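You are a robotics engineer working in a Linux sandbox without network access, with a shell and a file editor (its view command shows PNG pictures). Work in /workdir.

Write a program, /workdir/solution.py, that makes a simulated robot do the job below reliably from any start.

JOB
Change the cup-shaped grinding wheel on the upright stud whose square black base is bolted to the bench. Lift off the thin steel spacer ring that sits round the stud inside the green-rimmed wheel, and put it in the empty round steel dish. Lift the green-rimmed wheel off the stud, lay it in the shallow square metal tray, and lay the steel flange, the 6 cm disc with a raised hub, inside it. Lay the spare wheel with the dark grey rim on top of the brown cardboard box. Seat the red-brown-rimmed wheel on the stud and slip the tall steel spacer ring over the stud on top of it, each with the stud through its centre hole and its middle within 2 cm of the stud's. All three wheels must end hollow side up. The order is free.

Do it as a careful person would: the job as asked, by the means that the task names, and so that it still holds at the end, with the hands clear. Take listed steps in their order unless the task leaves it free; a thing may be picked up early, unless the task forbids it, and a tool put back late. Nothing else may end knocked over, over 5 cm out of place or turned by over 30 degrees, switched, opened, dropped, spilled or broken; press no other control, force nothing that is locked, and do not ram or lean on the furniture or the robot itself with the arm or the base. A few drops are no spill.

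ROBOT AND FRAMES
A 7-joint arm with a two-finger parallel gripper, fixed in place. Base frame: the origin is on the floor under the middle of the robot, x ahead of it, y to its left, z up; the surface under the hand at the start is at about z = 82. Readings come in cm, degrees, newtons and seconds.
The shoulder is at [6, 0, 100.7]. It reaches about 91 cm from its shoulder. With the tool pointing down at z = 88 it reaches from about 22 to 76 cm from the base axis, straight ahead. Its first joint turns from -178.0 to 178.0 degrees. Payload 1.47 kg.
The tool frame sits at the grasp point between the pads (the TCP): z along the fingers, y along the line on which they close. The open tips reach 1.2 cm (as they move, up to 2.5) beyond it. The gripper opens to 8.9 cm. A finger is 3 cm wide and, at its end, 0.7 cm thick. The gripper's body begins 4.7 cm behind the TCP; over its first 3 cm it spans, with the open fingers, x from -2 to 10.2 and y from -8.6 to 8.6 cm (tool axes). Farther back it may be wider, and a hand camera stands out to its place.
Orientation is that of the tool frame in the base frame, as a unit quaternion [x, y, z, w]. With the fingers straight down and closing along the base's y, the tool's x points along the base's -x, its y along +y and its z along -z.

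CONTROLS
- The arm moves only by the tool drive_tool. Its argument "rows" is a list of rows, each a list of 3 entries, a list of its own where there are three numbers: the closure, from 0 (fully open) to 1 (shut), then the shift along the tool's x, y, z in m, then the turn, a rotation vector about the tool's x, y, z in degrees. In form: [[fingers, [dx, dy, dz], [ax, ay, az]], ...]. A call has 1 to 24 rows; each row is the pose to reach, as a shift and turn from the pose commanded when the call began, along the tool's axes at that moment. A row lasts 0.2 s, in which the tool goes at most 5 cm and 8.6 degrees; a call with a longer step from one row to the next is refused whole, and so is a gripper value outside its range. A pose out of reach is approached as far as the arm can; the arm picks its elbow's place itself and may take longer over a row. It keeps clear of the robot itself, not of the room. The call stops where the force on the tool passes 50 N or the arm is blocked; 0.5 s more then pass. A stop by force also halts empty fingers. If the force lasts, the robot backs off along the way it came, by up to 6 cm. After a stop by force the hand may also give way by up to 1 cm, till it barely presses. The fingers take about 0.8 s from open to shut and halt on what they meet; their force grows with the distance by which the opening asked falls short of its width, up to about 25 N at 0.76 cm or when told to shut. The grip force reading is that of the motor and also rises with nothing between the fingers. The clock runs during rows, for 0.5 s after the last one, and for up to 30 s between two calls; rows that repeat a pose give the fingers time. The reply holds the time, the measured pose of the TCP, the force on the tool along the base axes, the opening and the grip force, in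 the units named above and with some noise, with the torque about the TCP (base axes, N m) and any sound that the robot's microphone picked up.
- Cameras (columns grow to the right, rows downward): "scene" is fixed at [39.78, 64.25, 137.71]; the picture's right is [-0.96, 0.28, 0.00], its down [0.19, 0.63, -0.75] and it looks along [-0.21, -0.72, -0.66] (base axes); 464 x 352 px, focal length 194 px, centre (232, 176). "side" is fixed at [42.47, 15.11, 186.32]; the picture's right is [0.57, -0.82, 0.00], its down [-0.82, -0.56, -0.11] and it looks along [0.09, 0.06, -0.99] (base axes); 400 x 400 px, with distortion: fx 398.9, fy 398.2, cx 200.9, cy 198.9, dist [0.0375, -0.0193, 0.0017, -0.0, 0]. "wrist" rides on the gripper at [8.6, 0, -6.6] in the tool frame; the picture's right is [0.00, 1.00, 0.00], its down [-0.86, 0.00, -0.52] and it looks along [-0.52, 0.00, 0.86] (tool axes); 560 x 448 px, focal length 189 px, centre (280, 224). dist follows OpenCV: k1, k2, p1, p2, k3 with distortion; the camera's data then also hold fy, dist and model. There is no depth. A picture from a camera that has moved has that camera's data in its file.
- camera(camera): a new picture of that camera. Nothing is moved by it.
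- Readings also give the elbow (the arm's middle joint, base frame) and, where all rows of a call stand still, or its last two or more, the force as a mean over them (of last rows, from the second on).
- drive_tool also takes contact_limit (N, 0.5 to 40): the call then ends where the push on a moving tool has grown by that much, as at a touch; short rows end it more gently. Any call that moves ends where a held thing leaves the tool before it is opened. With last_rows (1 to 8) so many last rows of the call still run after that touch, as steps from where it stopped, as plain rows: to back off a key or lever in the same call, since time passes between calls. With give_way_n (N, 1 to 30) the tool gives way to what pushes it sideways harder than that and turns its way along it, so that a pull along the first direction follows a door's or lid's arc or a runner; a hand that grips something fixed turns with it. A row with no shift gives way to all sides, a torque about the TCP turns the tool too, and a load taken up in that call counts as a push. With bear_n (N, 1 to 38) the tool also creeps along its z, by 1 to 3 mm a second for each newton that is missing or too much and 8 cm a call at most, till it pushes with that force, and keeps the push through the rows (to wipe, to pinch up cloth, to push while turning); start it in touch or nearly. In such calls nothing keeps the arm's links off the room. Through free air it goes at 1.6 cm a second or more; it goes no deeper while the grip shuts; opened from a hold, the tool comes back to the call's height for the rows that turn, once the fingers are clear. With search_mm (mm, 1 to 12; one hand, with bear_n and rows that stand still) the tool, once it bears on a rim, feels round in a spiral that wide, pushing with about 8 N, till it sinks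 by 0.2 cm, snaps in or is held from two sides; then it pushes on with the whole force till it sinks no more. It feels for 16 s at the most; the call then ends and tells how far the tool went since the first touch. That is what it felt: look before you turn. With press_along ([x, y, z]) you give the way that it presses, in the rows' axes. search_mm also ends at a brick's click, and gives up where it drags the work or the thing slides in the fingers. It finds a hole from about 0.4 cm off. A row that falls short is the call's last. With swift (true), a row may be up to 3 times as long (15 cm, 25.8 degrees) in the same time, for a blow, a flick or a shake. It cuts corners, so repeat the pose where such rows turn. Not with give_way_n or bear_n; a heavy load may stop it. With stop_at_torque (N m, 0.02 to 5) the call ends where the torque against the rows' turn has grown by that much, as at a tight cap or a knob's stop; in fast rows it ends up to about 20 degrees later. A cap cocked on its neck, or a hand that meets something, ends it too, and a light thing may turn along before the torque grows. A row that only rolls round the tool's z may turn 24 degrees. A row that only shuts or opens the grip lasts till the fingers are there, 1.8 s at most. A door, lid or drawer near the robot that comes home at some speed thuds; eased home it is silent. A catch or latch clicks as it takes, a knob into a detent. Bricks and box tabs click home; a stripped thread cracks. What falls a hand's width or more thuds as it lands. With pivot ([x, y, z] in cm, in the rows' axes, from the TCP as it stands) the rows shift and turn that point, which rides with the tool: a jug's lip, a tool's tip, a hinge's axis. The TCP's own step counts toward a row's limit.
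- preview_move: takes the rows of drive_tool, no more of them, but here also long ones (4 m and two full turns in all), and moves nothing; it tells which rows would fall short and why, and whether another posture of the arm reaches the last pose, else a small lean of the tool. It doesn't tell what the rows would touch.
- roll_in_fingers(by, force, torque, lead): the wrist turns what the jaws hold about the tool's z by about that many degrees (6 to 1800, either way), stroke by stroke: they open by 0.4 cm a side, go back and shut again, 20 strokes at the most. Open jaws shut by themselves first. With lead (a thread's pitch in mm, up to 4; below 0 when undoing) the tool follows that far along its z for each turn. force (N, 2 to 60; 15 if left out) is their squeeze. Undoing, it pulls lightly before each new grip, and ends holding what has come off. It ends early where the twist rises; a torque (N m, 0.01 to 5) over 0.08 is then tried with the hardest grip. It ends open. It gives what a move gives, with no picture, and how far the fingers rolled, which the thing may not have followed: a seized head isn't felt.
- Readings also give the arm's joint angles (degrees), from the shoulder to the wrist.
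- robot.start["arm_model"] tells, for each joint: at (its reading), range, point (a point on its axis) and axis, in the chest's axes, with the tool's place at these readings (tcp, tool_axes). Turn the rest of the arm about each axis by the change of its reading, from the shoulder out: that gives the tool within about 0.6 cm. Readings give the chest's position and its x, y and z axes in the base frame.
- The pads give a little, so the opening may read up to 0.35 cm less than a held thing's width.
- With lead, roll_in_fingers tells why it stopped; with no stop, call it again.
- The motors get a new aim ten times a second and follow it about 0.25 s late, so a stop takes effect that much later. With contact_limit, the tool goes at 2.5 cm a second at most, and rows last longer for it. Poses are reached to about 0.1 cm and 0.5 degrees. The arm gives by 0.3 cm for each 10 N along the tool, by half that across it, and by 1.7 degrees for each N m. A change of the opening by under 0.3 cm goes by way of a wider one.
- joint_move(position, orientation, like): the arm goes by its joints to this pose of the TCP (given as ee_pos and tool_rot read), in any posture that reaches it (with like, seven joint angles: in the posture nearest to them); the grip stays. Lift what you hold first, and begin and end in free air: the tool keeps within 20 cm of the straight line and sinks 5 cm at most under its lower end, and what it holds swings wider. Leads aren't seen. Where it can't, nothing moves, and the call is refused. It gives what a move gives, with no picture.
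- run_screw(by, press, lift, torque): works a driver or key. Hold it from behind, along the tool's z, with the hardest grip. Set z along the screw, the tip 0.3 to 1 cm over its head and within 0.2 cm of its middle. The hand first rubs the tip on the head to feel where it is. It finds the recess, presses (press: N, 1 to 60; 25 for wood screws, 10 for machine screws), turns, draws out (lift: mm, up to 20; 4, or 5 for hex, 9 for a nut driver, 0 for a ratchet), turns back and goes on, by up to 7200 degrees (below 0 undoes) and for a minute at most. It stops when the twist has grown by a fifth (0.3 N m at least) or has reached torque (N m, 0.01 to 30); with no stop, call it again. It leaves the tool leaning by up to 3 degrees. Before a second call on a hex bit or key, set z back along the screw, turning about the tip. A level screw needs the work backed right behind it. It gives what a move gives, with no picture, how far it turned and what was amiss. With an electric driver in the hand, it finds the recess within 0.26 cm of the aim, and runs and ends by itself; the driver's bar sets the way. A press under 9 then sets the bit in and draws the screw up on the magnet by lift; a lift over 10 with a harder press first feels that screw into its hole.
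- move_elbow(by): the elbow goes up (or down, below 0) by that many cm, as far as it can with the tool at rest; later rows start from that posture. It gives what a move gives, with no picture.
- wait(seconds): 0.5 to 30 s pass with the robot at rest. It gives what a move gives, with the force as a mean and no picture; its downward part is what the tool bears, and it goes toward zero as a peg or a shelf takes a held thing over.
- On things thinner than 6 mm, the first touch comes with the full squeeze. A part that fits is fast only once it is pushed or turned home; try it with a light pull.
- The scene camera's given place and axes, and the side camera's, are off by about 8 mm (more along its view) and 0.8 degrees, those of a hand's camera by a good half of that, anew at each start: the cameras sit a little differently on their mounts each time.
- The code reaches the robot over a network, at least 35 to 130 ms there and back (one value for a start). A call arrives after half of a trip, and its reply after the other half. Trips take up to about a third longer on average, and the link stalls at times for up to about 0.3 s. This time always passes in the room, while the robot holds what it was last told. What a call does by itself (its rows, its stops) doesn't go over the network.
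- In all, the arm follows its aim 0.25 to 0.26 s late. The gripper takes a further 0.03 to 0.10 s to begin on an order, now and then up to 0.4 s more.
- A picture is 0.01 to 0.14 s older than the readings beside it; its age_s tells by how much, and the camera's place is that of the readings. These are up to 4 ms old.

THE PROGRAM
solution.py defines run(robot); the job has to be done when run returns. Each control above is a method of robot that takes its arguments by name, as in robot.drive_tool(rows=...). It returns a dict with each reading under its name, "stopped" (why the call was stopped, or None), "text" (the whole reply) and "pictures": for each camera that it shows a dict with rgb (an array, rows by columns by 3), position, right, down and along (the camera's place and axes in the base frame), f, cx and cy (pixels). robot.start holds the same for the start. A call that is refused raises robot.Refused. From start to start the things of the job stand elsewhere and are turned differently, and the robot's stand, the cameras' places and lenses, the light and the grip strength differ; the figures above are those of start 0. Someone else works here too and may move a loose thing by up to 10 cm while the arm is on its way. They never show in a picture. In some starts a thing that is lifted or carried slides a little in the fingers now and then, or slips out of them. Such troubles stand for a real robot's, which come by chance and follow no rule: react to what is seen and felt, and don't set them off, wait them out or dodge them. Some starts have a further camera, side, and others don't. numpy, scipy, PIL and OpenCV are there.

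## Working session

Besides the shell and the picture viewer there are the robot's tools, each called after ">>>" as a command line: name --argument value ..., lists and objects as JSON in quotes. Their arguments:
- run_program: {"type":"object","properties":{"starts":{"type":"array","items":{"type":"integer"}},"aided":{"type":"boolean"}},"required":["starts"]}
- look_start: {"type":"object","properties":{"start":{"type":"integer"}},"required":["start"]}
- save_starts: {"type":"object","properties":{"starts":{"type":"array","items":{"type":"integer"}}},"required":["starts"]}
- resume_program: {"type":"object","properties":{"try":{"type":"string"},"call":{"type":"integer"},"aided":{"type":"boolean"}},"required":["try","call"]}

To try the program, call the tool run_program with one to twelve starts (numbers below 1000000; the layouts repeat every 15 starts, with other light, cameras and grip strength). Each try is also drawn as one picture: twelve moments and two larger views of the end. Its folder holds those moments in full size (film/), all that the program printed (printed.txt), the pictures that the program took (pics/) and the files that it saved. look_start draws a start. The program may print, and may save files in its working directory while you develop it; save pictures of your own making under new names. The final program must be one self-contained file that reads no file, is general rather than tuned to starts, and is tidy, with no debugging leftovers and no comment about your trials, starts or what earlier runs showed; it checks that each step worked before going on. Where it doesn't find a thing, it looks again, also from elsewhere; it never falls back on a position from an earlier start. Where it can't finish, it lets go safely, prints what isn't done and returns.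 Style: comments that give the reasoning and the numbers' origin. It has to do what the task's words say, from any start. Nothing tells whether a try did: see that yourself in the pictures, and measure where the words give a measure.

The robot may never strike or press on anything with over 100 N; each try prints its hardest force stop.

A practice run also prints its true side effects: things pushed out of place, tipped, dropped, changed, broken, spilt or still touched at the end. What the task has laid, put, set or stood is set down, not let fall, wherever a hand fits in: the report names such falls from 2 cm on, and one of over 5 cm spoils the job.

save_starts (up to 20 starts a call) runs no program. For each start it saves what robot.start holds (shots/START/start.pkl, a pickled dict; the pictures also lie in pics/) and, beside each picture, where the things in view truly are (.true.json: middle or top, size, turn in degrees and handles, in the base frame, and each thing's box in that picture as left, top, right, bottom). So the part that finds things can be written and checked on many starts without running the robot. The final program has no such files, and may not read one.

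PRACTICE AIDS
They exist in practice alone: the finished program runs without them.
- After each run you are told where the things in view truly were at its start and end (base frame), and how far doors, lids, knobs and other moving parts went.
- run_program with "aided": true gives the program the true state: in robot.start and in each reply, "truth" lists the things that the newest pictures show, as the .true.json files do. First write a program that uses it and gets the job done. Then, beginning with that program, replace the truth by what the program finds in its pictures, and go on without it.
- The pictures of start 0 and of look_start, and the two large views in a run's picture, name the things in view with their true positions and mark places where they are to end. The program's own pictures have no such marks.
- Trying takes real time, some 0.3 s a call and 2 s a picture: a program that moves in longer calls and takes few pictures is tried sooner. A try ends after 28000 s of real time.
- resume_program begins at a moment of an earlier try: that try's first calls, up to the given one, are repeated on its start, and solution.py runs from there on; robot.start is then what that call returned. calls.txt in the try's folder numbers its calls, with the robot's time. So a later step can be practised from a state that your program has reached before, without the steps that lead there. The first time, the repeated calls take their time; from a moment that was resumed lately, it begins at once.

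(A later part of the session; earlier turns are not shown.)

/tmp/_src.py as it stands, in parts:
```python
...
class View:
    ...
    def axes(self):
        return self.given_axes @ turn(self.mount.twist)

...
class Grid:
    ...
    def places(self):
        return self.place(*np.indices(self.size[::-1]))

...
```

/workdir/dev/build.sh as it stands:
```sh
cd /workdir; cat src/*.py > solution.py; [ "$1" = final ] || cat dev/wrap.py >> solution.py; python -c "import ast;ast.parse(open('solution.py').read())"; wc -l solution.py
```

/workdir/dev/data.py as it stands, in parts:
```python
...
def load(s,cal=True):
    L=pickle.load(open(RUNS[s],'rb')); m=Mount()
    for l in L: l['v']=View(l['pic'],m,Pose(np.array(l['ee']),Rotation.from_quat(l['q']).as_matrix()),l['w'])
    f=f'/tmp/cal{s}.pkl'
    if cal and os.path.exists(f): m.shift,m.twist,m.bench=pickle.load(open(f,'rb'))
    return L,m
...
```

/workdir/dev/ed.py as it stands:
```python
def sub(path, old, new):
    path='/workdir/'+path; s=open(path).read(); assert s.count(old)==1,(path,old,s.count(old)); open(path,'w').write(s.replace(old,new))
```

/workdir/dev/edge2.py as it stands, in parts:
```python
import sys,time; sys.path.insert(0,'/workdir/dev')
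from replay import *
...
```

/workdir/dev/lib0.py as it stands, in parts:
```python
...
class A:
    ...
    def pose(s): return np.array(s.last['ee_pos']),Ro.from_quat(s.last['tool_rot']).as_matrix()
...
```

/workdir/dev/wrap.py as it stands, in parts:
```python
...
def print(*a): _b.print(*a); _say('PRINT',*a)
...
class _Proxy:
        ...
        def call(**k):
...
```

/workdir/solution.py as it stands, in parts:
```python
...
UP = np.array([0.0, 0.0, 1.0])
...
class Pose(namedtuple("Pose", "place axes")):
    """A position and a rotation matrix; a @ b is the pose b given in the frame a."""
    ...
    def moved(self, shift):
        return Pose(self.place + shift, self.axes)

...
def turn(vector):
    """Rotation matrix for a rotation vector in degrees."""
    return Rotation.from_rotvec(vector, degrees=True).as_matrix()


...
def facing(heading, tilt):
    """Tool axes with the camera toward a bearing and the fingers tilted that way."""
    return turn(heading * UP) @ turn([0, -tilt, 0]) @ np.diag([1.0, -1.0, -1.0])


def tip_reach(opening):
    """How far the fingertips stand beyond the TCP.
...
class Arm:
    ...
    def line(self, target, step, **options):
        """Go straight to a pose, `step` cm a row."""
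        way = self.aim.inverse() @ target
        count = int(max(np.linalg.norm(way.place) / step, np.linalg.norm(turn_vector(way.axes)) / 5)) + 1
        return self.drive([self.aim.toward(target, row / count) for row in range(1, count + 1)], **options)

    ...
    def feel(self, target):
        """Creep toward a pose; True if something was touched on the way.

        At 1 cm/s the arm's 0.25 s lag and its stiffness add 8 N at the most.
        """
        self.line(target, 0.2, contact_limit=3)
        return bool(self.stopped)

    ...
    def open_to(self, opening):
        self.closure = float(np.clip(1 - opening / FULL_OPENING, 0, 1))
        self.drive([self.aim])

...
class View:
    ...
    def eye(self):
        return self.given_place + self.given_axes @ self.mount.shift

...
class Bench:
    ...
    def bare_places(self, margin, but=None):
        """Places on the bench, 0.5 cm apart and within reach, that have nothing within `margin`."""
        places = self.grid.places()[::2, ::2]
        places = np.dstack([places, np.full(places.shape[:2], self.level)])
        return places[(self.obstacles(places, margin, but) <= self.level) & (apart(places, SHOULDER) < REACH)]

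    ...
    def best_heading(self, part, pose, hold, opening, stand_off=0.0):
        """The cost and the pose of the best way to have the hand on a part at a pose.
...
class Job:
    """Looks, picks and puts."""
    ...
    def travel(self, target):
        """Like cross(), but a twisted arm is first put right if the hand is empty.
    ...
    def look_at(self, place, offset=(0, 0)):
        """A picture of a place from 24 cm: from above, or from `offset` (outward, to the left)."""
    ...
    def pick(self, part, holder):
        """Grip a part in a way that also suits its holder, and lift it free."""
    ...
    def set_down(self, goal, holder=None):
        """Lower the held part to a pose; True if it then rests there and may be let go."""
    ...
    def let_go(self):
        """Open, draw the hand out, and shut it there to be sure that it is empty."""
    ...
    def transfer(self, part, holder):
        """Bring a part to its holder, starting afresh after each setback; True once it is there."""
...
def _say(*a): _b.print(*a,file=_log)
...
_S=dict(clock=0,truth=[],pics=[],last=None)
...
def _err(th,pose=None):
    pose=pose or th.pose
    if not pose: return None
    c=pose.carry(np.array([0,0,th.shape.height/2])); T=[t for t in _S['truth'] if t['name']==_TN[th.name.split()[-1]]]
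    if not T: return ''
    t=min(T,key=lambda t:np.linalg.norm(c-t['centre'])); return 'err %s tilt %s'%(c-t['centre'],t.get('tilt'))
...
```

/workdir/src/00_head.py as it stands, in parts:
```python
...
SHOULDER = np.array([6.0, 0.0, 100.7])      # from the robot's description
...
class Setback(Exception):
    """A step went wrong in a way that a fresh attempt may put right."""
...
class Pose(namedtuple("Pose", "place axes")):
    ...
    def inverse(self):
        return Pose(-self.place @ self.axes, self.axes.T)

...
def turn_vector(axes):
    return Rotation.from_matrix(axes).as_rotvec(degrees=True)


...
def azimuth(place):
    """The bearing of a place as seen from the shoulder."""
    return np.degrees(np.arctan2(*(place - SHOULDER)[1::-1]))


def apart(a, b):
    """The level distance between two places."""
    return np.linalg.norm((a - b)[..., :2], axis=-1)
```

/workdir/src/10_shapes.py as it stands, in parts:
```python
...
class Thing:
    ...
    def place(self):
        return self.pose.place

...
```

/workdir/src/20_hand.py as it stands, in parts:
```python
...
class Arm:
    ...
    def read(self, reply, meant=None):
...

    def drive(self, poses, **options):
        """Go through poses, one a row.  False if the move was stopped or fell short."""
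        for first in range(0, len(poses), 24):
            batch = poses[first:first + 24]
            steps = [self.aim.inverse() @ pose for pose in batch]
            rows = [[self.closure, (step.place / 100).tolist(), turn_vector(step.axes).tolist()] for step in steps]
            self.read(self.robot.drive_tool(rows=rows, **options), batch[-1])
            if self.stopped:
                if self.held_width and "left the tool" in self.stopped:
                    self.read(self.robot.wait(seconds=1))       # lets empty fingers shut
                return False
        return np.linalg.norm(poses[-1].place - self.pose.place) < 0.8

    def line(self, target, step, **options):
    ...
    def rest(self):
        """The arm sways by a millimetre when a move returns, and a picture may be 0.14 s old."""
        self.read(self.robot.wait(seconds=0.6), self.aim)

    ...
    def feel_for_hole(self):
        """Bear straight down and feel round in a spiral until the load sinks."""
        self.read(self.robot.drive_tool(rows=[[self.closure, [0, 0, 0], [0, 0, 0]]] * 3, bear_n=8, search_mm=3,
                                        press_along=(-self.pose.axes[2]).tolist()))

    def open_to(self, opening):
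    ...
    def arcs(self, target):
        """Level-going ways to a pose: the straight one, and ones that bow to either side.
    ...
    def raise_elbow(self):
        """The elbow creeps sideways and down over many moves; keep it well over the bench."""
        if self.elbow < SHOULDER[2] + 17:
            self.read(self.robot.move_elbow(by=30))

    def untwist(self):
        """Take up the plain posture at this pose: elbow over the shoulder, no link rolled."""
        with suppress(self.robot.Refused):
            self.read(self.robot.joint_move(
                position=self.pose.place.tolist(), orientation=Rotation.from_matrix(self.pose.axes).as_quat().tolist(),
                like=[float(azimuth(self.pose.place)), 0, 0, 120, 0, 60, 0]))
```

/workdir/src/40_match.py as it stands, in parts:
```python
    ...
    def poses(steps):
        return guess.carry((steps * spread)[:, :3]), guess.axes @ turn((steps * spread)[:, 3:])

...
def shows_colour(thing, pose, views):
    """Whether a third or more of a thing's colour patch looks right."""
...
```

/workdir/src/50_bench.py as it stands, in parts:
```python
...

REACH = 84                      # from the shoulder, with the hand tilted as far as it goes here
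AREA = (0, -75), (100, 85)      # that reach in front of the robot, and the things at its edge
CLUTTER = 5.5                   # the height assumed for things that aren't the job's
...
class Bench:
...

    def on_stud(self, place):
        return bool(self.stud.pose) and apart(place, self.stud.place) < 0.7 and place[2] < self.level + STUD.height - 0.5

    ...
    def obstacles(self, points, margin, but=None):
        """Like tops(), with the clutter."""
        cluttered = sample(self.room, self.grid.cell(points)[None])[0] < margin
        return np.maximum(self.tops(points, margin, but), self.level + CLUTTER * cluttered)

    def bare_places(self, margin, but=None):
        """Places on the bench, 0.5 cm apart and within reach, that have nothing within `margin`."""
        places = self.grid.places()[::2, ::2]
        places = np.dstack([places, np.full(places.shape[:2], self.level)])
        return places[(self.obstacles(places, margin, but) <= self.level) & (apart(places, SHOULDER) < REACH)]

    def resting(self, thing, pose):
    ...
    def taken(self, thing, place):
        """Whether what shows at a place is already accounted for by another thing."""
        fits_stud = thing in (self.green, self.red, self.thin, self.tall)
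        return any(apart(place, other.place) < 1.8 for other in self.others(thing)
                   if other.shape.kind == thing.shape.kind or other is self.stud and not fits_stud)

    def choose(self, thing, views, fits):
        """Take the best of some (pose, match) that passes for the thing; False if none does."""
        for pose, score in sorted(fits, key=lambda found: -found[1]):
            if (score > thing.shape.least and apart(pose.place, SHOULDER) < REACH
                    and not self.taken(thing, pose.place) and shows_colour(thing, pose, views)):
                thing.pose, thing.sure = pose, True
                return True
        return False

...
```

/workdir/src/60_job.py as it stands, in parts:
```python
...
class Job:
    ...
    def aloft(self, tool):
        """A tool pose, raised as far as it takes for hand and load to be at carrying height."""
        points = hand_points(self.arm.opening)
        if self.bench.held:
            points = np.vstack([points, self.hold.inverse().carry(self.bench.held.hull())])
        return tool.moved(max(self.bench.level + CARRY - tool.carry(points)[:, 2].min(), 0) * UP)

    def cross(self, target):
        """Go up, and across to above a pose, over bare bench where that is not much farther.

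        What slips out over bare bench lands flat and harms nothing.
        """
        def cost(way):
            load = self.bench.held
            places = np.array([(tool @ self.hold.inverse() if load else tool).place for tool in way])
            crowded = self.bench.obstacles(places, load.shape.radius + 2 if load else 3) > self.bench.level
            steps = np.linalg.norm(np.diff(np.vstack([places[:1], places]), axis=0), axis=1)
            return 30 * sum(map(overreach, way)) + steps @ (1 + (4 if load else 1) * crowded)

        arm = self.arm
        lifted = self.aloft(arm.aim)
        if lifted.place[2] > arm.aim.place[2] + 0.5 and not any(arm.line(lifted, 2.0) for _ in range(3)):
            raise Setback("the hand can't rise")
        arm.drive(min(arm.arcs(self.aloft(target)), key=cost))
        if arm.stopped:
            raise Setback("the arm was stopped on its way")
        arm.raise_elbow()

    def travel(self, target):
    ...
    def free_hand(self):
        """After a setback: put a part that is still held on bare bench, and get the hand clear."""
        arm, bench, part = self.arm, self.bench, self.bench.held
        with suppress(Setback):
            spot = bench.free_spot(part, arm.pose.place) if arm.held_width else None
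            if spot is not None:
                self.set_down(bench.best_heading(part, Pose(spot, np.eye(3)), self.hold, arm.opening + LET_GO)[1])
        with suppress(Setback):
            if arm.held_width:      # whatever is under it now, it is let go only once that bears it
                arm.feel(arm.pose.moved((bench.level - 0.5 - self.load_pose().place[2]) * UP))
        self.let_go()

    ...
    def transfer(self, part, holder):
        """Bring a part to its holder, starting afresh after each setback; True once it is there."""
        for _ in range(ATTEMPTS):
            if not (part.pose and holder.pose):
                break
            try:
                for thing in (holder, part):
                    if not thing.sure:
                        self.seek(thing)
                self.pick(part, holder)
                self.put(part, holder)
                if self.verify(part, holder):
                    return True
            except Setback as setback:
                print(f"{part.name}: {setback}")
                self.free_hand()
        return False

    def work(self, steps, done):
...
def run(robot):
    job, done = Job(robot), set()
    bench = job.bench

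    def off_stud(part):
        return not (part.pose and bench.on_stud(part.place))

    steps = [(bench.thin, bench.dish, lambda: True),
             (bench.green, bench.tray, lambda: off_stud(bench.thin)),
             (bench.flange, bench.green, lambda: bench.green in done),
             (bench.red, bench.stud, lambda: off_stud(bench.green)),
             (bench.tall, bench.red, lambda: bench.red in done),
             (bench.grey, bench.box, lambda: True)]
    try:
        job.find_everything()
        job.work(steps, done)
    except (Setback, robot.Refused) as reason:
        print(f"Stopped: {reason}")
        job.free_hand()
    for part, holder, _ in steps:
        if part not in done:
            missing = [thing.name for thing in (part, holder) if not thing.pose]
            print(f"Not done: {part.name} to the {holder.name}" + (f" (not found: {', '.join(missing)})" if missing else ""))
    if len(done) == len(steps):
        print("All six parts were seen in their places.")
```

```bash
cd /workdir && cat > /tmp/e.py <<'EOF'
import sys; sys.path.insert(0,'/workdir/dev')
from ed import sub
sub('src/20_hand.py','''    def drive(self, poses, **options):
''','''    def call(self, control, meant=None, **arguments):
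        try:
            self.read(control(**arguments), meant)
        except self.robot.Refused as refusal:
            raise Setback(f"the robot refused a move: {refusal}") from refusal

    def drive(self, poses, **options):
''')
sub('src/20_hand.py','''            self.read(self.robot.drive_tool(rows=rows, **options), batch[-1])
            if self.stopped:
                if self.held_width and "left the tool" in self.stopped:
                    self.read(self.robot.wait(seconds=1))       # lets empty fingers shut
                return False
        return np.linalg.norm(poses[-1].place - self.pose.place) < 0.8
''','''            self.call(self.robot.drive_tool, batch[-1], rows=rows, **options)
            if self.stopped:
                if self.held_width and "left the tool" in self.stopped:
                    self.call(self.robot.wait, seconds=1)       # lets empty fingers shut
                return False
            short = self.pose.inverse() @ batch[-1]
            if np.linalg.norm(short.place) > 0.8 or np.linalg.norm(turn_vector(short.axes)) > 2.5:
                return False
        return True
''')
sub('src/20_hand.py','self.read(self.robot.wait(seconds=0.6), self.aim)','self.call(self.robot.wait, self.aim, seconds=0.6)')
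sub('src/20_hand.py','''        self.read(self.robot.drive_tool(rows=[[self.closure, [0, 0, 0], [0, 0, 0]]] * 3, bear_n=8, search_mm=3,
                                        press_along=(-self.pose.axes[2]).tolist()))
''','''        self.call(self.robot.drive_tool, rows=[[self.closure, [0, 0, 0], [0, 0, 0]]] * 3, bear_n=8, search_mm=3,
                  press_along=(-self.pose.axes[2]).tolist())
''')
sub('src/20_hand.py','self.read(self.robot.move_elbow(by=30))','self.call(self.robot.move_elbow, by=30)')
sub('src/20_hand.py','''        with suppress(self.robot.Refused):
            self.read(self.robot.joint_move(
                position=self.pose.place.tolist(), orientation=Rotation.from_matrix(self.pose.axes).as_quat().tolist(),
                like=[float(azimuth(self.pose.place)), 0, 0, 120, 0, 60, 0]))
''','''        with suppress(Setback):
            self.call(self.robot.joint_move, position=self.pose.place.tolist(),
                      orientation=Rotation.from_matrix(self.pose.axes).as_quat().tolist(),
                      like=[float(azimuth(self.pose.place)), 0, 0, 120, 0, 60, 0])
''')
sub('src/60_job.py','''        arm.drive(min(arm.arcs(self.aloft(target)), key=cost))
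        if arm.stopped:
            raise Setback("the arm was stopped on its way")
        arm.raise_elbow()
''','''        for _ in range(2):      # a way that grazes the edge of the arm's reach may end early
            arrived = arm.drive(min(arm.arcs(self.aloft(target)), key=cost))
            if arm.stopped:
                raise Setback("the arm was stopped on its way")
            arm.raise_elbow()
            if arrived:
                break
''')
sub('src/60_job.py','''    except (Setback, robot.Refused) as reason:
        print(f"Stopped: {reason}")
        job.free_hand()
''','''    except Setback as setback:
        print(f"Stopped: {setback}")
        with suppress(Setback):
            job.free_hand()
''')
sub('src/50_bench.py','''            if (score > thing.shape.least and apart(pose.place, SHOULDER) < REACH
                    and not self.taken(thing, pose.place) and shows_colour(thing, pose, views)):
''','''            if (score > thing.shape.least and self.in_reach(pose.place)
                    and not self.taken(thing, pose.place) and shows_colour(thing, pose, views)):
''')
sub('src/50_bench.py','''        return places[(self.obstacles(places, margin, but) <= self.level) & (apart(places, SHOULDER) < REACH)]
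''','''        return places[(self.obstacles(places, margin, but) <= self.level) & self.in_reach(places)]
''')
sub('src/50_bench.py','''    def on_stud(self, place):
''','''    def in_reach(self, places):
        """Whether places are on the bench, not beside and below it, and where the hand can go."""
        distance = apart(places, SHOULDER)
        return (REACH[0] < distance) & (distance < REACH[1]) & (places[..., 2] > self.level - 1.5)

    def on_stud(self, place):
''')
sub('src/50_bench.py','''REACH = 84                      # from the shoulder, with the hand tilted as far as it goes here
''','''REACH = 16, 84                  # from the shoulder, with the hand tilted as far as it goes here
''')
EOF
python /tmp/e.py; grep -n "REACH" src/*.py; python - <<'EOF'
import glob,json,re,numpy as np
d=[]
for f in glob.glob('/workdir/shots/*/pics/*.true.json'):
    T=json.load(open(f)); T=T if isinstance(T,list) else T.get('things',T)
    for t in T:
        if any(k in t['name'] for k in('wheel','spacer','dish','tray')) and 'centre' in t: d.append((round(float(np.hypot(t['centre'][0]-6,t['centre'][1])),1),t['name']))
d=sorted(set(d)); print(d[:6],d[-6:])
EOF
```

```text
src/50_bench.py:5:REACH = 16, 84                  # from the shoulder, with the hand tilted as far as it goes here
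src/50_bench.py:57:        return (REACH[0] < distance) & (distance < REACH[1]) & (places[..., 2] > self.level - 1.5)
[(21.8, 'steel parts dish'), (23.1, 'cup wheel'), (24.5, 'cup wheel'), (24.5, 'steel parts dish'), (24.8, 'steel parts dish'), (25.6, 'cup wheel')] [(72.7, 'spacer ring'), (73.4, 'steel parts dish'), (73.6, 'cup wheel'), (73.6, 'spacer ring'), (79.8, 'spacer ring'), (80.0, 'weighing tray')]
```

```bash
cd /workdir && cat > dev/edgetest.py <<'EOF'

_lf=Job.lay_flat
def lay_flat(s,part,views):
    _S['fits']=[]; o=_lf(s,part,views); _say('< lay_flat',o,[(round(float(f[1]),2),f[0].place,f[0].axes[:,2]) for f in _S['fits'][:3]]); return o
Job.lay_flat=lay_flat
def _stand(s,part,offset):
    b,arm=s.bench,s.arm
    def plan(part,holder):
        grip=part.grip; axes,slope=facing(0,-28),np.radians(28)
        tips=np.array([0.6,0,grip.low+1.5*np.sin(slope)])
        hold=Pose(tips-tip_reach(grip.width)*axes[:,2],axes); part.pose=b.best_heading(part,part.pose,hold,grip.opening)[1]; return hold
    b.plan_hold=plan; s.pick(part,None); del b.plan_hold
    P=b.bare_places(10); P=P[abs(apart(P,SHOULDER)-55)<8]; spot=P[apart(P,part.place).argmin()]
    flat=Pose(spot+16*UP,turn((azimuth(spot)+offset)*UP)); s.travel(flat@s.hold)
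    up=Pose(spot+14*UP,flat.axes@turn([0,-90,0])); arm.line(up@s.hold,2)
    arm.line(Pose(spot+(part.shape.radius+1.5)*UP,up.axes)@s.hold,0.5,contact_limit=5)
    arm.feel(Pose(spot+(part.shape.radius-1.5)*UP,up.axes)@s.hold)
    b.held,arm.held_width=None,0
    arm.open_to(arm.opening+1.2); arm.line(arm.aim.moved(4*up.axes[:,2]+1*UP),0.5); arm.line(arm.aim.moved(12*UP),1)
    part.pose=Pose(spot,np.eye(3)); part.sure=False
def _work(s,steps,done):
    b=s.bench
    for part,holder,offset in((b.flange,b.tray,25),(b.tall,b.box,-30)):
        try: _stand(s,part,offset)
        except Setback as e: print('setup',e); s.free_hand(); continue
        s.look_at(part.place); _say('STOOD',_err(part))
        print(part.name,s.transfer(part,holder))
Job.work=_work
EOF
sh dev/build.sh; cat dev/edgetest.py >> solution.py
```

```text
1350 solution.py
```

>>> run_program --starts '[17,3]' --aided true

```text
start 17: the program ran to its end; ended at 99 s after 54 calls; force stops 0; side effects: none; picture: runs/015_start17/film.png
truly, at the start (base frame, cm): spacer ring middle [71.0, 25.0, 87.3], turned -90.0 degrees; steel parts dish middle [43.2, 14.6, 84.1], turned 93.0 degrees; cup wheel middle [71.0, 25.0, 87.6], turned -90.0 degrees; weighing tray middle [55.0, 41.6, 82.9], turned -90.0 degrees; wheel flange middle [53.3, 26.6, 82.8], turned 113.0 degrees; cup wheel middle [24.9, 21.0, 83.6], turned -19.0 degrees; wheel box middle [30.0, 50.5, 84.2], turned 36.0 degrees; cup wheel middle [63.9, -1.3, 83.6], turned -92.0 degrees; mounting stud seat top [71.0, 25.0, 86.0], turned -90.0 degrees; spacer ring middle [68.7, 36.8, 83.0], turned 98.0 degrees
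truly, at the end (base frame, cm): spacer ring middle [71.0, 25.0, 87.3], turned -90.0 degrees; steel parts dish middle [43.2, 14.6, 84.1], turned 93.0 degrees; cup wheel middle [71.0, 25.0, 87.6], turned -90.0 degrees; weighing tray middle [55.0, 41.6, 82.9], turned -90.0 degrees; wheel flange middle [53.1, 26.0, 82.8], turned 113.0 degrees; cup wheel middle [24.9, 21.0, 83.6], turned -19.0 degrees; wheel box middle [30.0, 50.5, 84.2], turned 36.0 degrees; cup wheel middle [63.9, -1.3, 83.6], turned -92.0 degrees; mounting stud seat top [71.0, 25.0, 86.0], turned -90.0 degrees; spacer ring middle [68.7, 36.8, 83.0], turned 98.0 degrees; sponge middle [53.5, 54.6, 83.6]; oil pad tin middle [68.0, 54.6, 83.5], turned -90.0 degrees; knurled flange nut middle [73.0, 1.6, 84.4], turned -90.0 degrees; left bench drawer middle [37.3, 31.0, 70.9], slid to 0.0 (shut 0.0, open 36.0); mixing stick middle [82.5, 57.7, 93.4], turned -90.0 degrees; steel pot middle [84.0, 57.6, 87.5], turned -90.0 degrees
truly, parts that move: left bench drawer slides from 0 (shut) to 360 (open) mm: 0 at the start, 0 to 0 on the way, 0 at the end; near grinder main switch turns from 0 (shut) to 90 (open) degrees: 0 at the start, 0 to 0 on the way, 0 at the end; near grinder lamp switch turns from 0 (shut) to 60 (open) degrees: 0 at the start, 0 to 0 on the way, 0 at the end; near grinder emergency stop slides from 0 (shut) to 7 (open) mm: 0 at the start, 0 to 0 on the way, 0 at the end
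setup the fingers didn't close on it
setup something is in the hand's way
Not done: thin ring to the dish
Not done: green-rimmed wheel to the tray
Not done: flange to the green-rimmed wheel
Not done: red-brown-rimmed wheel to the stud
Not done: tall ring to the red-brown-rimmed wheel
Not done: grey-rimmed wheel to the box

start 3: the program ran to its end; ended at 100 s after 55 calls; force stops 0; side effects: none; picture: runs/015_start3/film.png
truly, at the start (base frame, cm): spacer ring middle [75.0, 25.5, 87.3], turned -45.0 degrees; steel parts dish middle [77.4, -17.2, 84.1], turned -103.0 degrees; cup wheel middle [75.0, 25.5, 87.6], turned -45.0 degrees; weighing tray middle [53.6, 20.4, 82.9], turned 84.0 degrees; wheel flange middle [64.6, 10.7, 82.8], turned -166.0 degrees; cup wheel middle [52.6, -12.0, 83.6], turned -167.0 degrees; wheel box middle [32.2, 7.1, 84.2], turned 166.0 degrees; cup wheel middle [77.0, 5.7, 83.6], turned -120.0 degrees; mounting stud seat top [75.0, 25.5, 86.0], turned -45.0 degrees; spacer ring middle [65.2, 40.2, 83.0], turned -44.0 degrees; degreaser bottle middle [15.7, 33.8, 93.2], turned -45.0 degrees; felt dauber middle [22.6, 26.9, 86.2], turned -45.0 degrees; sponge middle [46.2, 34.9, 83.6]; measuring jug middle [45.1, 56.4, 89.2], turned 155.0 degrees
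truly, at the end (base frame, cm): spacer ring middle [75.0, 25.5, 87.3], turned -45.0 degrees; steel parts dish middle [77.4, -17.2, 84.1], turned -103.0 degrees; cup wheel middle [75.0, 25.5, 87.6], turned -45.0 degrees; weighing tray middle [53.6, 20.4, 82.9], turned 84.0 degrees; wheel flange middle [64.5, 11.8, 82.8], turned -165.0 degrees; cup wheel middle [52.6, -12.0, 83.6], turned -167.0 degrees; wheel box middle [32.2, 7.1, 84.2], turned 166.0 degrees; cup wheel middle [77.0, 5.7, 83.6], turned -120.0 degrees; mounting stud seat top [75.0, 25.5, 86.0], turned -45.0 degrees; spacer ring middle [65.2, 40.2, 83.0], turned -44.0 degrees; oil pad tin middle [56.4, 45.1, 83.5], turned -45.0 degrees; mixing stick middle [64.5, 57.6, 93.4], turned -45.0 degrees; sponge middle [46.2, 34.9, 83.6]; steel pot middle [65.6, 58.5, 87.5], turned -45.0 degrees; measuring jug middle [45.1, 56.4, 89.2], turned 155.0 degrees; concentrate bottle middle [56.4, 69.2, 91.4], turned -35.0 degrees
truly, parts that move: left bench drawer slides from 0 (shut) to 360 (open) mm: 0 at the start, 0 to 0 on the way, 0 at the end; near grinder main switch turns from 0 (shut) to 90 (open) degrees: 0 at the start, 0 to 0 on the way, 0 at the end
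setup the fingers didn't close on it
setup something is in the hand's way
Not done: thin ring to the dish
Not done: green-rimmed wheel to the tray
Not done: flange to the green-rimmed wheel
Not done: red-brown-rimmed wheel to the stud
Not done: tall ring to the red-brown-rimmed wheel
Not done: grey-rimmed wheel to the box
```

```bash
cd /workdir && cat > /tmp/e.py <<'EOF'
import sys; sys.path.insert(0,'/workdir/dev')
from ed import sub
sub('dev/edgetest.py',"tips=np.array([0.6,0,","tips=np.array([-1.0,0,")
sub('dev/edgetest.py',"    b.plan_hold=plan; s.pick","""    if apart(part.place,SHOULDER)>50:
        s.pick(part,b.tray); P=b.bare_places(9); P=P[abs(apart(P,SHOULDER)-40)<8]; spot=P[apart(P,part.place).argmin()]
        s.set_down(b.best_heading(part,Pose(spot,np.eye(3)),s.hold,5)[1]); s.let_go()
    b.plan_hold=plan; s.pick""")
EOF
python /tmp/e.py; sh dev/build.sh; cat dev/edgetest.py >> solution.py
```

```text
1350 solution.py
```

>>> run_program --starts '[3]' --aided true

```text
start 3: the program ran to its end; ended at 873 s after 509 calls; force stops 3, the hardest at 70 N; side effects: spacer tipped; spray tipped; spray on the floor; spray was pushed out of place; spacer was dropped, not set down; spray was dropped, not set down; picture: runs/016_start3/film.png
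truly, at the start (base frame, cm): spacer ring middle [75.0, 25.5, 87.3], turned -45.0 degrees; steel parts dish middle [77.4, -17.2, 84.1], turned -103.0 degrees; cup wheel middle [75.0, 25.5, 87.6], turned -45.0 degrees; weighing tray middle [53.6, 20.4, 82.9], turned 84.0 degrees; wheel flange middle [64.6, 10.7, 82.8], turned -166.0 degrees; cup wheel middle [52.6, -12.0, 83.6], turned -167.0 degrees; wheel box middle [32.2, 7.1, 84.2], turned 166.0 degrees; cup wheel middle [77.0, 5.7, 83.6], turned -120.0 degrees; mounting stud seat top [75.0, 25.5, 86.0], turned -45.0 degrees; spacer ring middle [65.2, 40.2, 83.0], turned -44.0 degrees; degreaser bottle middle [15.7, 33.8, 93.2], turned -45.0 degrees; felt dauber middle [22.6, 26.9, 86.2], turned -45.0 degrees; sponge middle [46.2, 34.9, 83.6]; measuring jug middle [45.1, 56.4, 89.2], turned 155.0 degrees
truly, at the end (base frame, cm): 
truly, parts that move: left bench drawer slides from 0 (shut) to 360 (open) mm: 0 at the start, 0 to 0 on the way, 0 at the end; near grinder main switch turns from 0 (shut) to 90 (open) degrees: 0 at the start, 0 to 0 on the way, 0 at the end
flange: the fingers can't get down beside it
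flange: the fingers can't get down beside it
flange: the fingers can't get down beside it
flange: the fingers can't get down beside it
flange: the fingers can't get down beside it
flange: the fingers can't get down beside it
flange: the fingers can't get down beside it
flange: the fingers can't get down beside it
flange: the fingers can't get down beside it
flange False
tall ring: the arm was stopped on its way
tall ring: the arm was stopped on its way
tall ring: the tall ring is nowhere to be seen
tall ring False
Not done: thin ring to the dish
Not done: green-rimmed wheel to the tray
Not done: flange to the green-rimmed wheel
Not done: red-brown-rimmed wheel to the stud
Not done: tall ring to the red-brown-rimmed wheel (not found: tall ring)
Not done: grey-rimmed wheel to the box
```

```bash
cd /workdir && grep -v "#" runs/016_start3/log.txt | cut -c1-300 | tail -n +14
```

```text
< plan_hold flange tray tilt 0 side 0 turn 0 cpu 0.3
< check flange True 0.72 [64.66 10.62 82.02] err [ 0.06 -0.08  0.02] tilt 0 cpu 0.0
< check flange True 0.70 [64.67 10.6  82.02] err [ 0.07 -0.1   0.02] tilt 0 cpu 0.1
   load 0.64 0.66 slid [-0.04 -0.09 -0.05] [ 0.    0.37 -0.  ] err [ 0.06 -0.12 -0.07] tilt 0
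   load 0.69 0.70 slid [-0.03 -0.11 -0.06] [0.   0.87 0.  ] err [ 0.04 -0.11 -0.04] tilt 0
< set_down (True, array([ 0.04, -0.01, -0.05])) cpu 0.3
> let_go
> pick flange
< check flange True 0.72 [53.58  4.52 82.02] err [ 0.08 -0.08  0.02] tilt 0 cpu 0.0
< check flange True 0.57 [53.63  4.48 82.02] err [ 0.13 -0.12  0.02] tilt 0 cpu 0.0
STOOD err [ 0.9  -0.2  -2.08] tilt 90
> seek flange
> seek_nearby flange
< choose flange False (array([53.5 ,  3.5 , 82.02]), array([0., 0., 0.]), 'err [ 0.9  -0.2  -2.08] tilt 90') | [(0.35, [51.9, -13.2, 83.6]), (0.35, [52.7, -12.7, 81.7]), (0.35, [52.7, -12.7, 81.7]), (0.28, [52.6, -11.6, 82.0]), (0.28, [52.6, -11.6, 82.0])] cpu 0.0
> seek_nearby flange
< choose flange True (array([48.09,  0.96, 82.02]), array([-0., -0.,  0.]), 'err [ 0.09 -0.14  0.02] tilt 180') | [(0.5, [48.1, 1.0, 82.0]), (0.5, [48.1, 1.0, 82.0]), (0.47, [48.1, 0.8, 82.2]), (0.47, [48.1, 0.8, 82.2]), (0.32, [52.6, -12.6, 81.5])] cpu 0.0
< lay_flat True [(0.16, array([53.46,  5.43, 85.02]), array([0.95, 0.31, 0.  ])), (0.43, array([53.02,  4.65, 85.02]), array([0.95, 0.32, 0.  ])), (0.15, array([54.08,  5.5 , 85.02]), array([-0.92, -0.38, -0.  ]))]
> pick flange tray
< plan_hold flange tray tilt 0 side 0 turn 0 cpu 0.3
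< check flange False 0.43 [48.1   0.96 82.02] err [ 0.1  -0.14  0.02] tilt 180 cpu 0.1
< still_there flange True 0.43 cpu 0.0
< check flange False 0.38 [48.21  0.98 82.02] err [ 0.21 -0.12  0.02] tilt 180 cpu 0.1
< still_there flange True 0.38 cpu 0.1
PRINT flange: the fingers can't get down beside it
> free_hand
> let_go
> seek flange
> seek_nearby flange
< choose flange True (array([48.12,  0.98, 82.02]), array([-0., -0.,  0.]), 'err [ 0.12 -0.12  0.02] tilt 180') | [(0.51, [48.1, 1.0, 82.0]), (0.5, [48.1, 1.0, 82.0]), (0.5, [48.1, 1.0, 82.0]), (0.47, [48.1, 1.0, 82.1]), (0.47, [48.1, 1.0, 82.1])] cpu 0.0
> pick flange tray
< plan_hold flange tray tilt 0 side 0 turn 60 cpu 0.7
< check flange False 0.43 [48.1   0.93 82.02] err [ 0.1  -0.17  0.02] tilt 180 cpu 0.1
< still_there flange True 0.43 cpu 0.1
< check flange False 0.44 [48.16  1.05 82.02] err [ 0.16 -0.05  0.02] tilt 180 cpu 0.1
< still_there flange True 0.44 cpu 0.1
PRINT flange: the fingers can't get down beside it
> free_hand
> let_go
> seek flange
> seek_nearby flange
< choose flange True (array([48.12,  1.  , 82.02]), array([ 0., -0.,  0.]), '') | [(0.5, [48.1, 1.0, 82.0]), (0.5, [48.1, 1.0, 82.0]), (0.5, [48.1, 1.0, 82.0]), (0.47, [48.2, 1.0, 82.2]), (0.47, [48.2, 1.0, 82.2])] cpu 0.0
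> pick flange tray
< plan_hold flange tray tilt 0 side 0 turn -60 cpu 0.3
< check flange False 0.45 [48.05  1.02 82.02]  cpu 0.0
< still_there flange True 0.45 cpu 0.1
< check flange False 0.43 [48.11  0.92 82.02]  cpu 0.1
< still_there flange True 0.43 cpu 0.1
PRINT flange: the fingers can't get down beside it
> free_hand
> let_go
> seek flange
> seek_nearby flange
< choose flange True (array([48.13,  0.97, 82.02]), array([0., 0., 0.]), '') | [(0.5, [48.1, 1.0, 82.0]), (0.5, [48.1, 1.0, 82.0]), (0.5, [48.1, 1.0, 82.0]), (0.47, [48.2, 0.9, 82.2]), (0.47, [48.2, 0.9, 82.2])] cpu 0.0
> pick flange tray
< plan_hold flange tray tilt 0 side 0 turn -90 cpu 0.3
< check flange False 0.42 [48.08  0.98 82.02]  cpu 0.0
< still_there flange True 0.42 cpu 0.0
< check flange False 0.39 [48.11  0.92 82.02]  cpu 0.0
< still_there flange True 0.39 cpu 0.0
PRINT flange: the fingers can't get down beside it
> free_hand
> let_go
> seek flange
> seek_nearby flange
< choose flange True (array([48.13,  1.  , 82.02]), array([0., 0., 0.]), 'err [ 0.13 -0.1   0.02] tilt 180') | [(0.5, [48.1, 1.0, 82.0]), (0.5, [48.1, 1.0, 82.0]), (0.5, [48.1, 1.0, 82.0]), (0.47, [48.2, 1.1, 82.2]), (0.47, [48.2, 1.1, 82.2])] cpu 0.0
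> pick flange tray
< plan_hold flange tray tilt 0 side 0 turn 90 cpu 0.3
< check flange False 0.43 [48.11  0.94 82.02] err [ 0.11 -0.16  0.02] tilt 180 cpu 0.0
< still_there flange True 0.43 cpu 0.0
< check flange False 0.45 [48.1   1.   82.02] err [ 0.1  -0.1   0.02] tilt 180 cpu 0.0
< still_there flange True 0.45 cpu 0.1
PRINT flange: the fingers can't get down beside it
> free_hand
> let_go
> seek flange
> seek_nearby flange
< choose flange True (array([48.12,  1.  , 82.02]), array([-0., -0.,  0.]), '') | [(0.5, [48.1, 1.0, 82.0]), (0.5, [48.1, 1.0, 82.0]), (0.5, [48.1, 1.0, 82.0]), (0.47, [48.2, 0.9, 82.2]), (0.47, [48.2, 0.9, 82.2])] cpu 0.0
> pick flange tray
< plan_hold flange tray tilt 0 side 0 turn 30 cpu 0.6
< check flange False 0.46 [48.15  1.   82.02]  cpu 0.1
< still_there flange True 0.46 cpu 0.1
< check flange False 0.37 [48.19  1.03 82.02]  cpu 0.1
< still_there flange True 0.37 cpu 0.1
PRINT flange: the fingers can't get down beside it
> free_hand
> let_go
> seek flange
> seek_nearby flange
< choose flange True (array([48.12,  0.98, 82.02]), array([ 0., -0.,  0.]), 'err [ 0.12 -0.12  0.02] tilt 180') | [(0.5, [48.1, 1.0, 82.0]), (0.5, [48.1, 1.0, 82.0]), (0.5, [48.1, 1.0, 82.0]), (0.47, [48.2, 1.1, 82.2]), (0.47, [48.2, 1.1, 82.2])] cpu 0.0
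> pick flange tray
< plan_hold flange tray tilt 0 side 0 turn -30 cpu 0.6
< check flange False 0.46 [48.09  1.   82.02] err [ 0.09 -0.1   0.02] tilt 180 cpu 0.1
< still_there flange True 0.46 cpu 0.1
< check flange False 0.44 [48.15  0.97 82.02] err [ 0.15 -0.13  0.02] tilt 180 cpu 0.1
< still_there flange True 0.44 cpu 0.1
PRINT flange: the fingers can't get down beside it
> free_hand
> let_go
> seek flange
> seek_nearby flange
< choose flange True (array([48.15,  0.97, 82.02]), array([ 0., -0.,  0.]), '') | [(0.5, [48.2, 1.0, 82.0]), (0.5, [48.2, 1.0, 82.0]), (0.5, [48.2, 1.0, 82.0]), (0.47, [48.2, 0.9, 82.3]), (0.47, [48.2, 0.9, 82.3])] cpu 0.0
> pick flange tray
< plan_hold flange tray tilt 0 side 0 turn -90 cpu 0.3
< check flange False 0.42 [48.11  1.   82.02]  cpu 0.1
< still_there flange True 0.42 cpu 0.1
< check flange False 0.38 [48.1   0.92 82.02]  cpu 0.1
< still_there flange True 0.38 cpu 0.0
PRINT flange: the fingers can't get down beside it
> free_hand
> let_go
> seek flange
> seek_nearby flange
< choose flange True (array([48.16,  0.97, 82.02]), array([ 0., -0.,  0.]), '') | [(0.51, [48.2, 1.0, 82.0]), (0.51, [48.2, 1.0, 82.0]), (0.51, [48.2, 1.0, 82.0]), (0.47, [48.2, 1.1, 82.2]), (0.47, [48.2, 1.0, 82.2])] cpu 0.0
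> pick flange tray
< plan_hold flange tray tilt 0 side 0 turn 90 cpu 0.6
< check flange False 0.43 [48.14  0.96 82.02]  cpu 0.1
< still_there flange True 0.43 cpu 0.1
< check flange False 0.45 [48.1   1.01 82.02]  cpu 0.1
< still_there flange True 0.45 cpu 0.1
PRINT flange: the fingers can't get down beside it
> free_hand
> let_go
PRINT flange False
> pick tall ring tray
< plan_hold tall ring tray tilt 8 side 0 turn 0 cpu 0.3
< check tall ring True 0.84 [65.31 40.11 82.02]  cpu 0.1
< check tall ring True 0.75 [65.34 40.09 82.02]  cpu 0.0
   load 0.52 0.53 slid [ 0.01 -0.09 -0.02] [ 0.   -0.24  0.  ] 
   load 0.64 0.66 slid [-0.02 -0.12 -0.08] [ 0.   -0.16 -0.  ] 
< set_down (True, array([ 0.02, -0.08, -0.08])) cpu 0.3
> let_go
> pick tall ring
< check tall ring True 0.78 [38.59 24.43 82.02]  cpu 0.0
< check tall ring True 0.64 [38.66 24.4  82.02]  cpu 0.1
STOOD 
> seek tall ring
> seek_nearby tall ring
< choose tall ring False (array([30.5 , 40.5 , 82.02]), array([0., 0., 0.]), '') | [(0.31, [23.5, 26.0, 80.9]), (0.25, [22.3, 26.3, 87.9]), (0.24, [23.1, 27.1, 82.0]), (0.24, [23.1, 27.1, 82.0]), (0.24, [19.5, 25.7, 84.1])] cpu 0.0
PRINT tall ring: the arm was stopped on its way
> free_hand
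> let_go
> seek tall ring
> seek_nearby tall ring
PRINT tall ring: the arm was stopped on its way
> free_hand
> let_go
> seek tall ring
> seek_nearby tall ring
< choose tall ring False (array([30.5 , 40.5 , 82.02]), array([0., 0., 0.]), '') | [(0.31, [23.2, 25.9, 80.7]), (0.27, [22.5, 26.2, 87.9]), (0.24, [23.1, 27.2, 82.0]), (0.24, [23.1, 27.2, 82.0]), (0.23, [43.1, 35.6, 83.9])] cpu 0.0
> seek_nearby tall ring
< choose tall ring False (array([41.51, 29.47, 82.02]), array([0., 0., 0.]), '') | [(0.26, [54.2, 42.7, 85.8]), (0.22, [42.1, 33.9, 83.2]), (0.22, [42.1, 33.9, 83.3]), (0.22, [41.6, 34.1, 82.0]), (0.22, [41.6, 34.1, 82.0])] cpu 0.0
< lay_flat False [(0.37, array([42.49, 31.03, 83.82]), array([0.49, 0.87, 0.  ])), (0.67, array([42.45, 31.  , 83.82]), array([0.52, 0.85, 0.  ])), (0.23, array([43.81, 32.79, 83.82]), array([-0.41, -0.91, -0.  ]))]
> survey
< choose tall ring False (array([41.51, 29.47, 82.02]), array([0., 0., 0.]), '') | [(0.4, [22.8, 26.4, 82.0]), (0.4, [22.8, 26.4, 82.0]), (0.38, [22.5, 26.7, 81.9]), (0.31, [22.8, 27.3, 87.4]), (0.28, [91.2, 44.5, 84.5])] cpu 0.0
> seek_nearby tall ring
< choose tall ring False (array([39.16, 29.11, 82.02]), array([0., 0., 0.]), '') | [(0.28, [54.0, 42.7, 85.7]), (0.23, [41.0, 32.7, 83.3]), (0.23, [41.0, 32.7, 83.3]), (0.22, [54.0, 42.0, 82.0]), (0.22, [54.0, 42.0, 82.0])] cpu 0.0
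< lay_flat False [(0.29, array([40.22, 30.64, 83.82]), array([0.57, 0.82, 0.  ])), (0.72, array([40.19, 30.58, 83.82]), array([0.57, 0.82, 0.  ])), (0.17, array([41.18, 32.17, 83.82]), array([-0.58, -0.82, -0.  ]))]
> survey
< choose tall ring True (array([21.51, 26.85, 88.29]), array([14.49, 35.82, -0.  ]), '') | [(0.5, [21.5, 26.9, 88.3]), (0.5, [22.9, 27.3, 81.3]), (0.48, [22.7, 26.9, 82.0]), (0.48, [22.7, 26.9, 82.0]), (0.41, [98.2, -19.1, 89.6])] cpu 0.0
> seek_nearby tall ring
< choose tall ring False (array([21.51, 26.85, 88.29]), array([14.49, 35.82, -0.  ]), '') | [(0.4, [22.9, 27.1, 81.2]), (0.4, [22.9, 27.1, 81.2]), (0.39, [22.6, 26.6, 82.0]), (0.39, [22.6, 26.6, 82.0]), (0.39, [22.6, 26.6, 82.0])] cpu 0.0
> seek_nearby tall ring
< choose tall ring False (array([38.05, 27.66, 82.02]), array([0., 0., 0.]), '') | [(0.28, [21.9, 27.0, 80.8]), (0.23, [39.9, 31.2, 83.1]), (0.23, [39.9, 31.2, 83.1]), (0.23, [23.3, 26.6, 82.0]), (0.21, [40.0, 31.5, 82.0])] cpu 0.0
< lay_flat False [(0.29, array([39.01, 29.09, 83.82]), array([0.56, 0.83, 0.  ])), (0.73, array([39.05, 29.15, 83.82]), array([0.56, 0.83, 0.  ])), (0.2, array([40.17, 31.05, 83.82]), array([-0.58, -0.81, -0.  ]))]
PRINT tall ring: the tall ring is nowhere to be seen
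> free_hand
> let_go
PRINT tall ring False
PRINT Not done: thin ring to the dish
PRINT Not done: green-rimmed wheel to the tray
PRINT Not done: flange to the green-rimmed wheel
PRINT Not done: red-brown-rimmed wheel to the stud
PRINT Not done: tall ring to the red-brown-rimmed wheel (not found: tall ring)
PRINT Not done: grey-rimmed wheel to the box
END 872.6 cpu 71.266457068
```

```bash
cd /workdir && grep -n "STOOD\|lay_flat\|stopped in\|pic \|^>" runs/016_start3/log.txt | cut -c1-150 | awk '/STOOD/{c++} c==1' | head -24; grep -n "force" runs/016_start3/log.txt | grep -v "changed by" | cut -c1-200 | head; sed -n '/STOOD $/,+0p' runs/016_start3/log.txt; grep -n -B14 "STOOD $" runs/016_start3/log.txt | grep -v "dev" | cut -c1-170
```

```text
150:STOOD err [ 0.9  -0.2  -2.08] tilt 90
151:> seek flange
152:> seek_nearby flange
157:  #76 pic 16
166:  #81 pic 17
171:  #84 pic 18
181:  #89 pic 19
186:  #92 pic 20
191:  #95 pic 21
196:  #98 pic 22
201:  #101 pic 23
210:> seek_nearby flange
215:  #108 pic 24
220:  #111 pic 25
225:  #114 pic 26
227:< lay_flat True [(0.16, array([53.46,  5.43, 85.02]), array([0.95, 0.31, 0.  ])), (0.43, array([53.02,  4.65, 85.02]), array([0.95, 0.32, 0.  ])),
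228:> pick flange tray
238:  #119 pic 27
245:  #122 pic 28
250:  #124 drive 12 {'contact_limit': 3} t 216.1 [48.55, 0.94, 85.92] F [-0.5, 0.0, 1.5] w 4.82 stopped in row 7: the force on the tool changed by as 
252:> free_hand
253:> let_go
260:> seek flange
261:> seek_nearby flange
161:  #   text clock: 138.8 | ee_pos: [45.08, 15.24, 117.12] | tool_rot: [0.982, 0.187, 0.001, 0.002] | ft_force: [-0.1, -0.7, -0.2] | wrist_torque: [0.02, 0.02, 0.02] | grip_width: 0.0 | gripper_forc
176:  #   text clock: 152.5 | ee_pos: [47.35, -7.31, 117.1] | tool_rot: [0.996, -0.087, -0.001, -0.001] | ft_force: [0.8, -0.5, 0.6] | wrist_torque: [0.05, -0.01, 0.0] | grip_width: 0.0 | gripper_forc
233:  #   text clock: 204.9 | ee_pos: [47.3, -7.31, 117.03] | tool_rot: [0.996, -0.085, -0.001, -0.001] | ft_force: [-1.1, -0.6, 0.2] | wrist_torque: [0.01, 0.01, 0.01] | grip_width: 4.82 | gripper_fo
331:  #   text clock: 273.2 | ee_pos: [47.48, -7.31, 116.92] | tool_rot: [0.996, -0.088, -0.003, -0.001] | ft_force: [0.3, 0.0, -1.1] | wrist_torque: [-0.03, 0.02, -0.03] | grip_width: 4.83 | gripper_
383:  #   text clock: 309.1 | ee_pos: [47.22, -7.28, 116.98] | tool_rot: [0.996, -0.087, 0.001, 0.001] | ft_force: [0.4, 0.7, 0.4] | wrist_torque: [0.02, 0.0, 0.0] | grip_width: 4.81 | gripper_force: 
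435:  #   text clock: 345.7 | ee_pos: [47.38, -7.21, 117.03] | tool_rot: [0.996, -0.088, -0.001, 0.001] | ft_force: [0.0, 0.2, 0.4] | wrist_torque: [0.0, 0.01, -0.01] | grip_width: 4.83 | gripper_forc
474:  #   text clock: 376.2 | ee_pos: [45.26, 15.03, 116.96] | tool_rot: [0.984, 0.18, -0.001, 0.001] | ft_force: [-0.4, 0.0, 0.3] | wrist_torque: [-0.03, 0.03, 0.03] | grip_width: 0.0 | gripper_force
491:  #   text clock: 390.1 | ee_pos: [47.34, -7.23, 117.13] | tool_rot: [0.996, -0.087, -0.001, 0.002] | ft_force: [0.1, -0.4, -0.2] | wrist_torque: [0.01, -0.03, 0.0] | grip_width: 4.83 | gripper_fo
589:  #   text clock: 459.0 | ee_pos: [47.17, -7.32, 117.1] | tool_rot: [0.996, -0.088, 0.001, 0.003] | ft_force: [0.0, 0.0, -0.2] | wrist_torque: [0.0, 0.0, 0.01] | grip_width: 4.84 | gripper_force: 
643:  #   text clock: 496.8 | ee_pos: [47.47, -7.31, 117.09] | tool_rot: [0.996, -0.087, -0.002, 0.001] | ft_force: [-0.4, -0.3, 0.3] | wrist_torque: [0.0, 0.0, 0.02] | grip_width: 4.81 | gripper_forc
STOOD 
748-  #346 drive 19  t 578.2 [28.75, 40.47, 99.36] F [0.1, -0.1, 0.5] w 3.59 stopped in row 19: the force on the tool passed its limit at 52 N (the
749-  #347 drive 24 {'contact_limit': 5} t 579.3 [28.93, 40.45, 99.2] F [0.7, 0.6, 2.0] w 3.59 stopped in row 2: the force on the tool changed by as much as was aske
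750-  #348 drive 24 {'contact_limit': 3} t 580.3 [28.91, 40.47, 99.22] F [0.5, 0.3, 3.3] w 3.59 stopped in row 2: the force on the tool changed by as much as was aske
751-  #349 drive 1  t 581.3 [28.83, 40.48, 99.3] F [1.4, -0.8, 3.8] w 4.86 
753-  #350 drive 9  t 583.8 [25.25, 38.57, 100.07] F [0.1, 0.4, -0.1] w 4.86 
755-  #351 drive 13  t 587.1 [25.07, 38.39, 112.12] F [0.1, 0.1, 0.4] w 4.86 
757-  #352 drive 10  t 589.7 [26.68, 34.29, 98.12] F [0.6, -0.5, -0.1] w 0.01 
759-  #353 wait 0 {'seconds': 0.6} t 590.9 [26.68, 34.29, 98.04] F [-0.5, -0.2, 0.8] w 0.01 
761-  #354 pic 75
762:STOOD 
```

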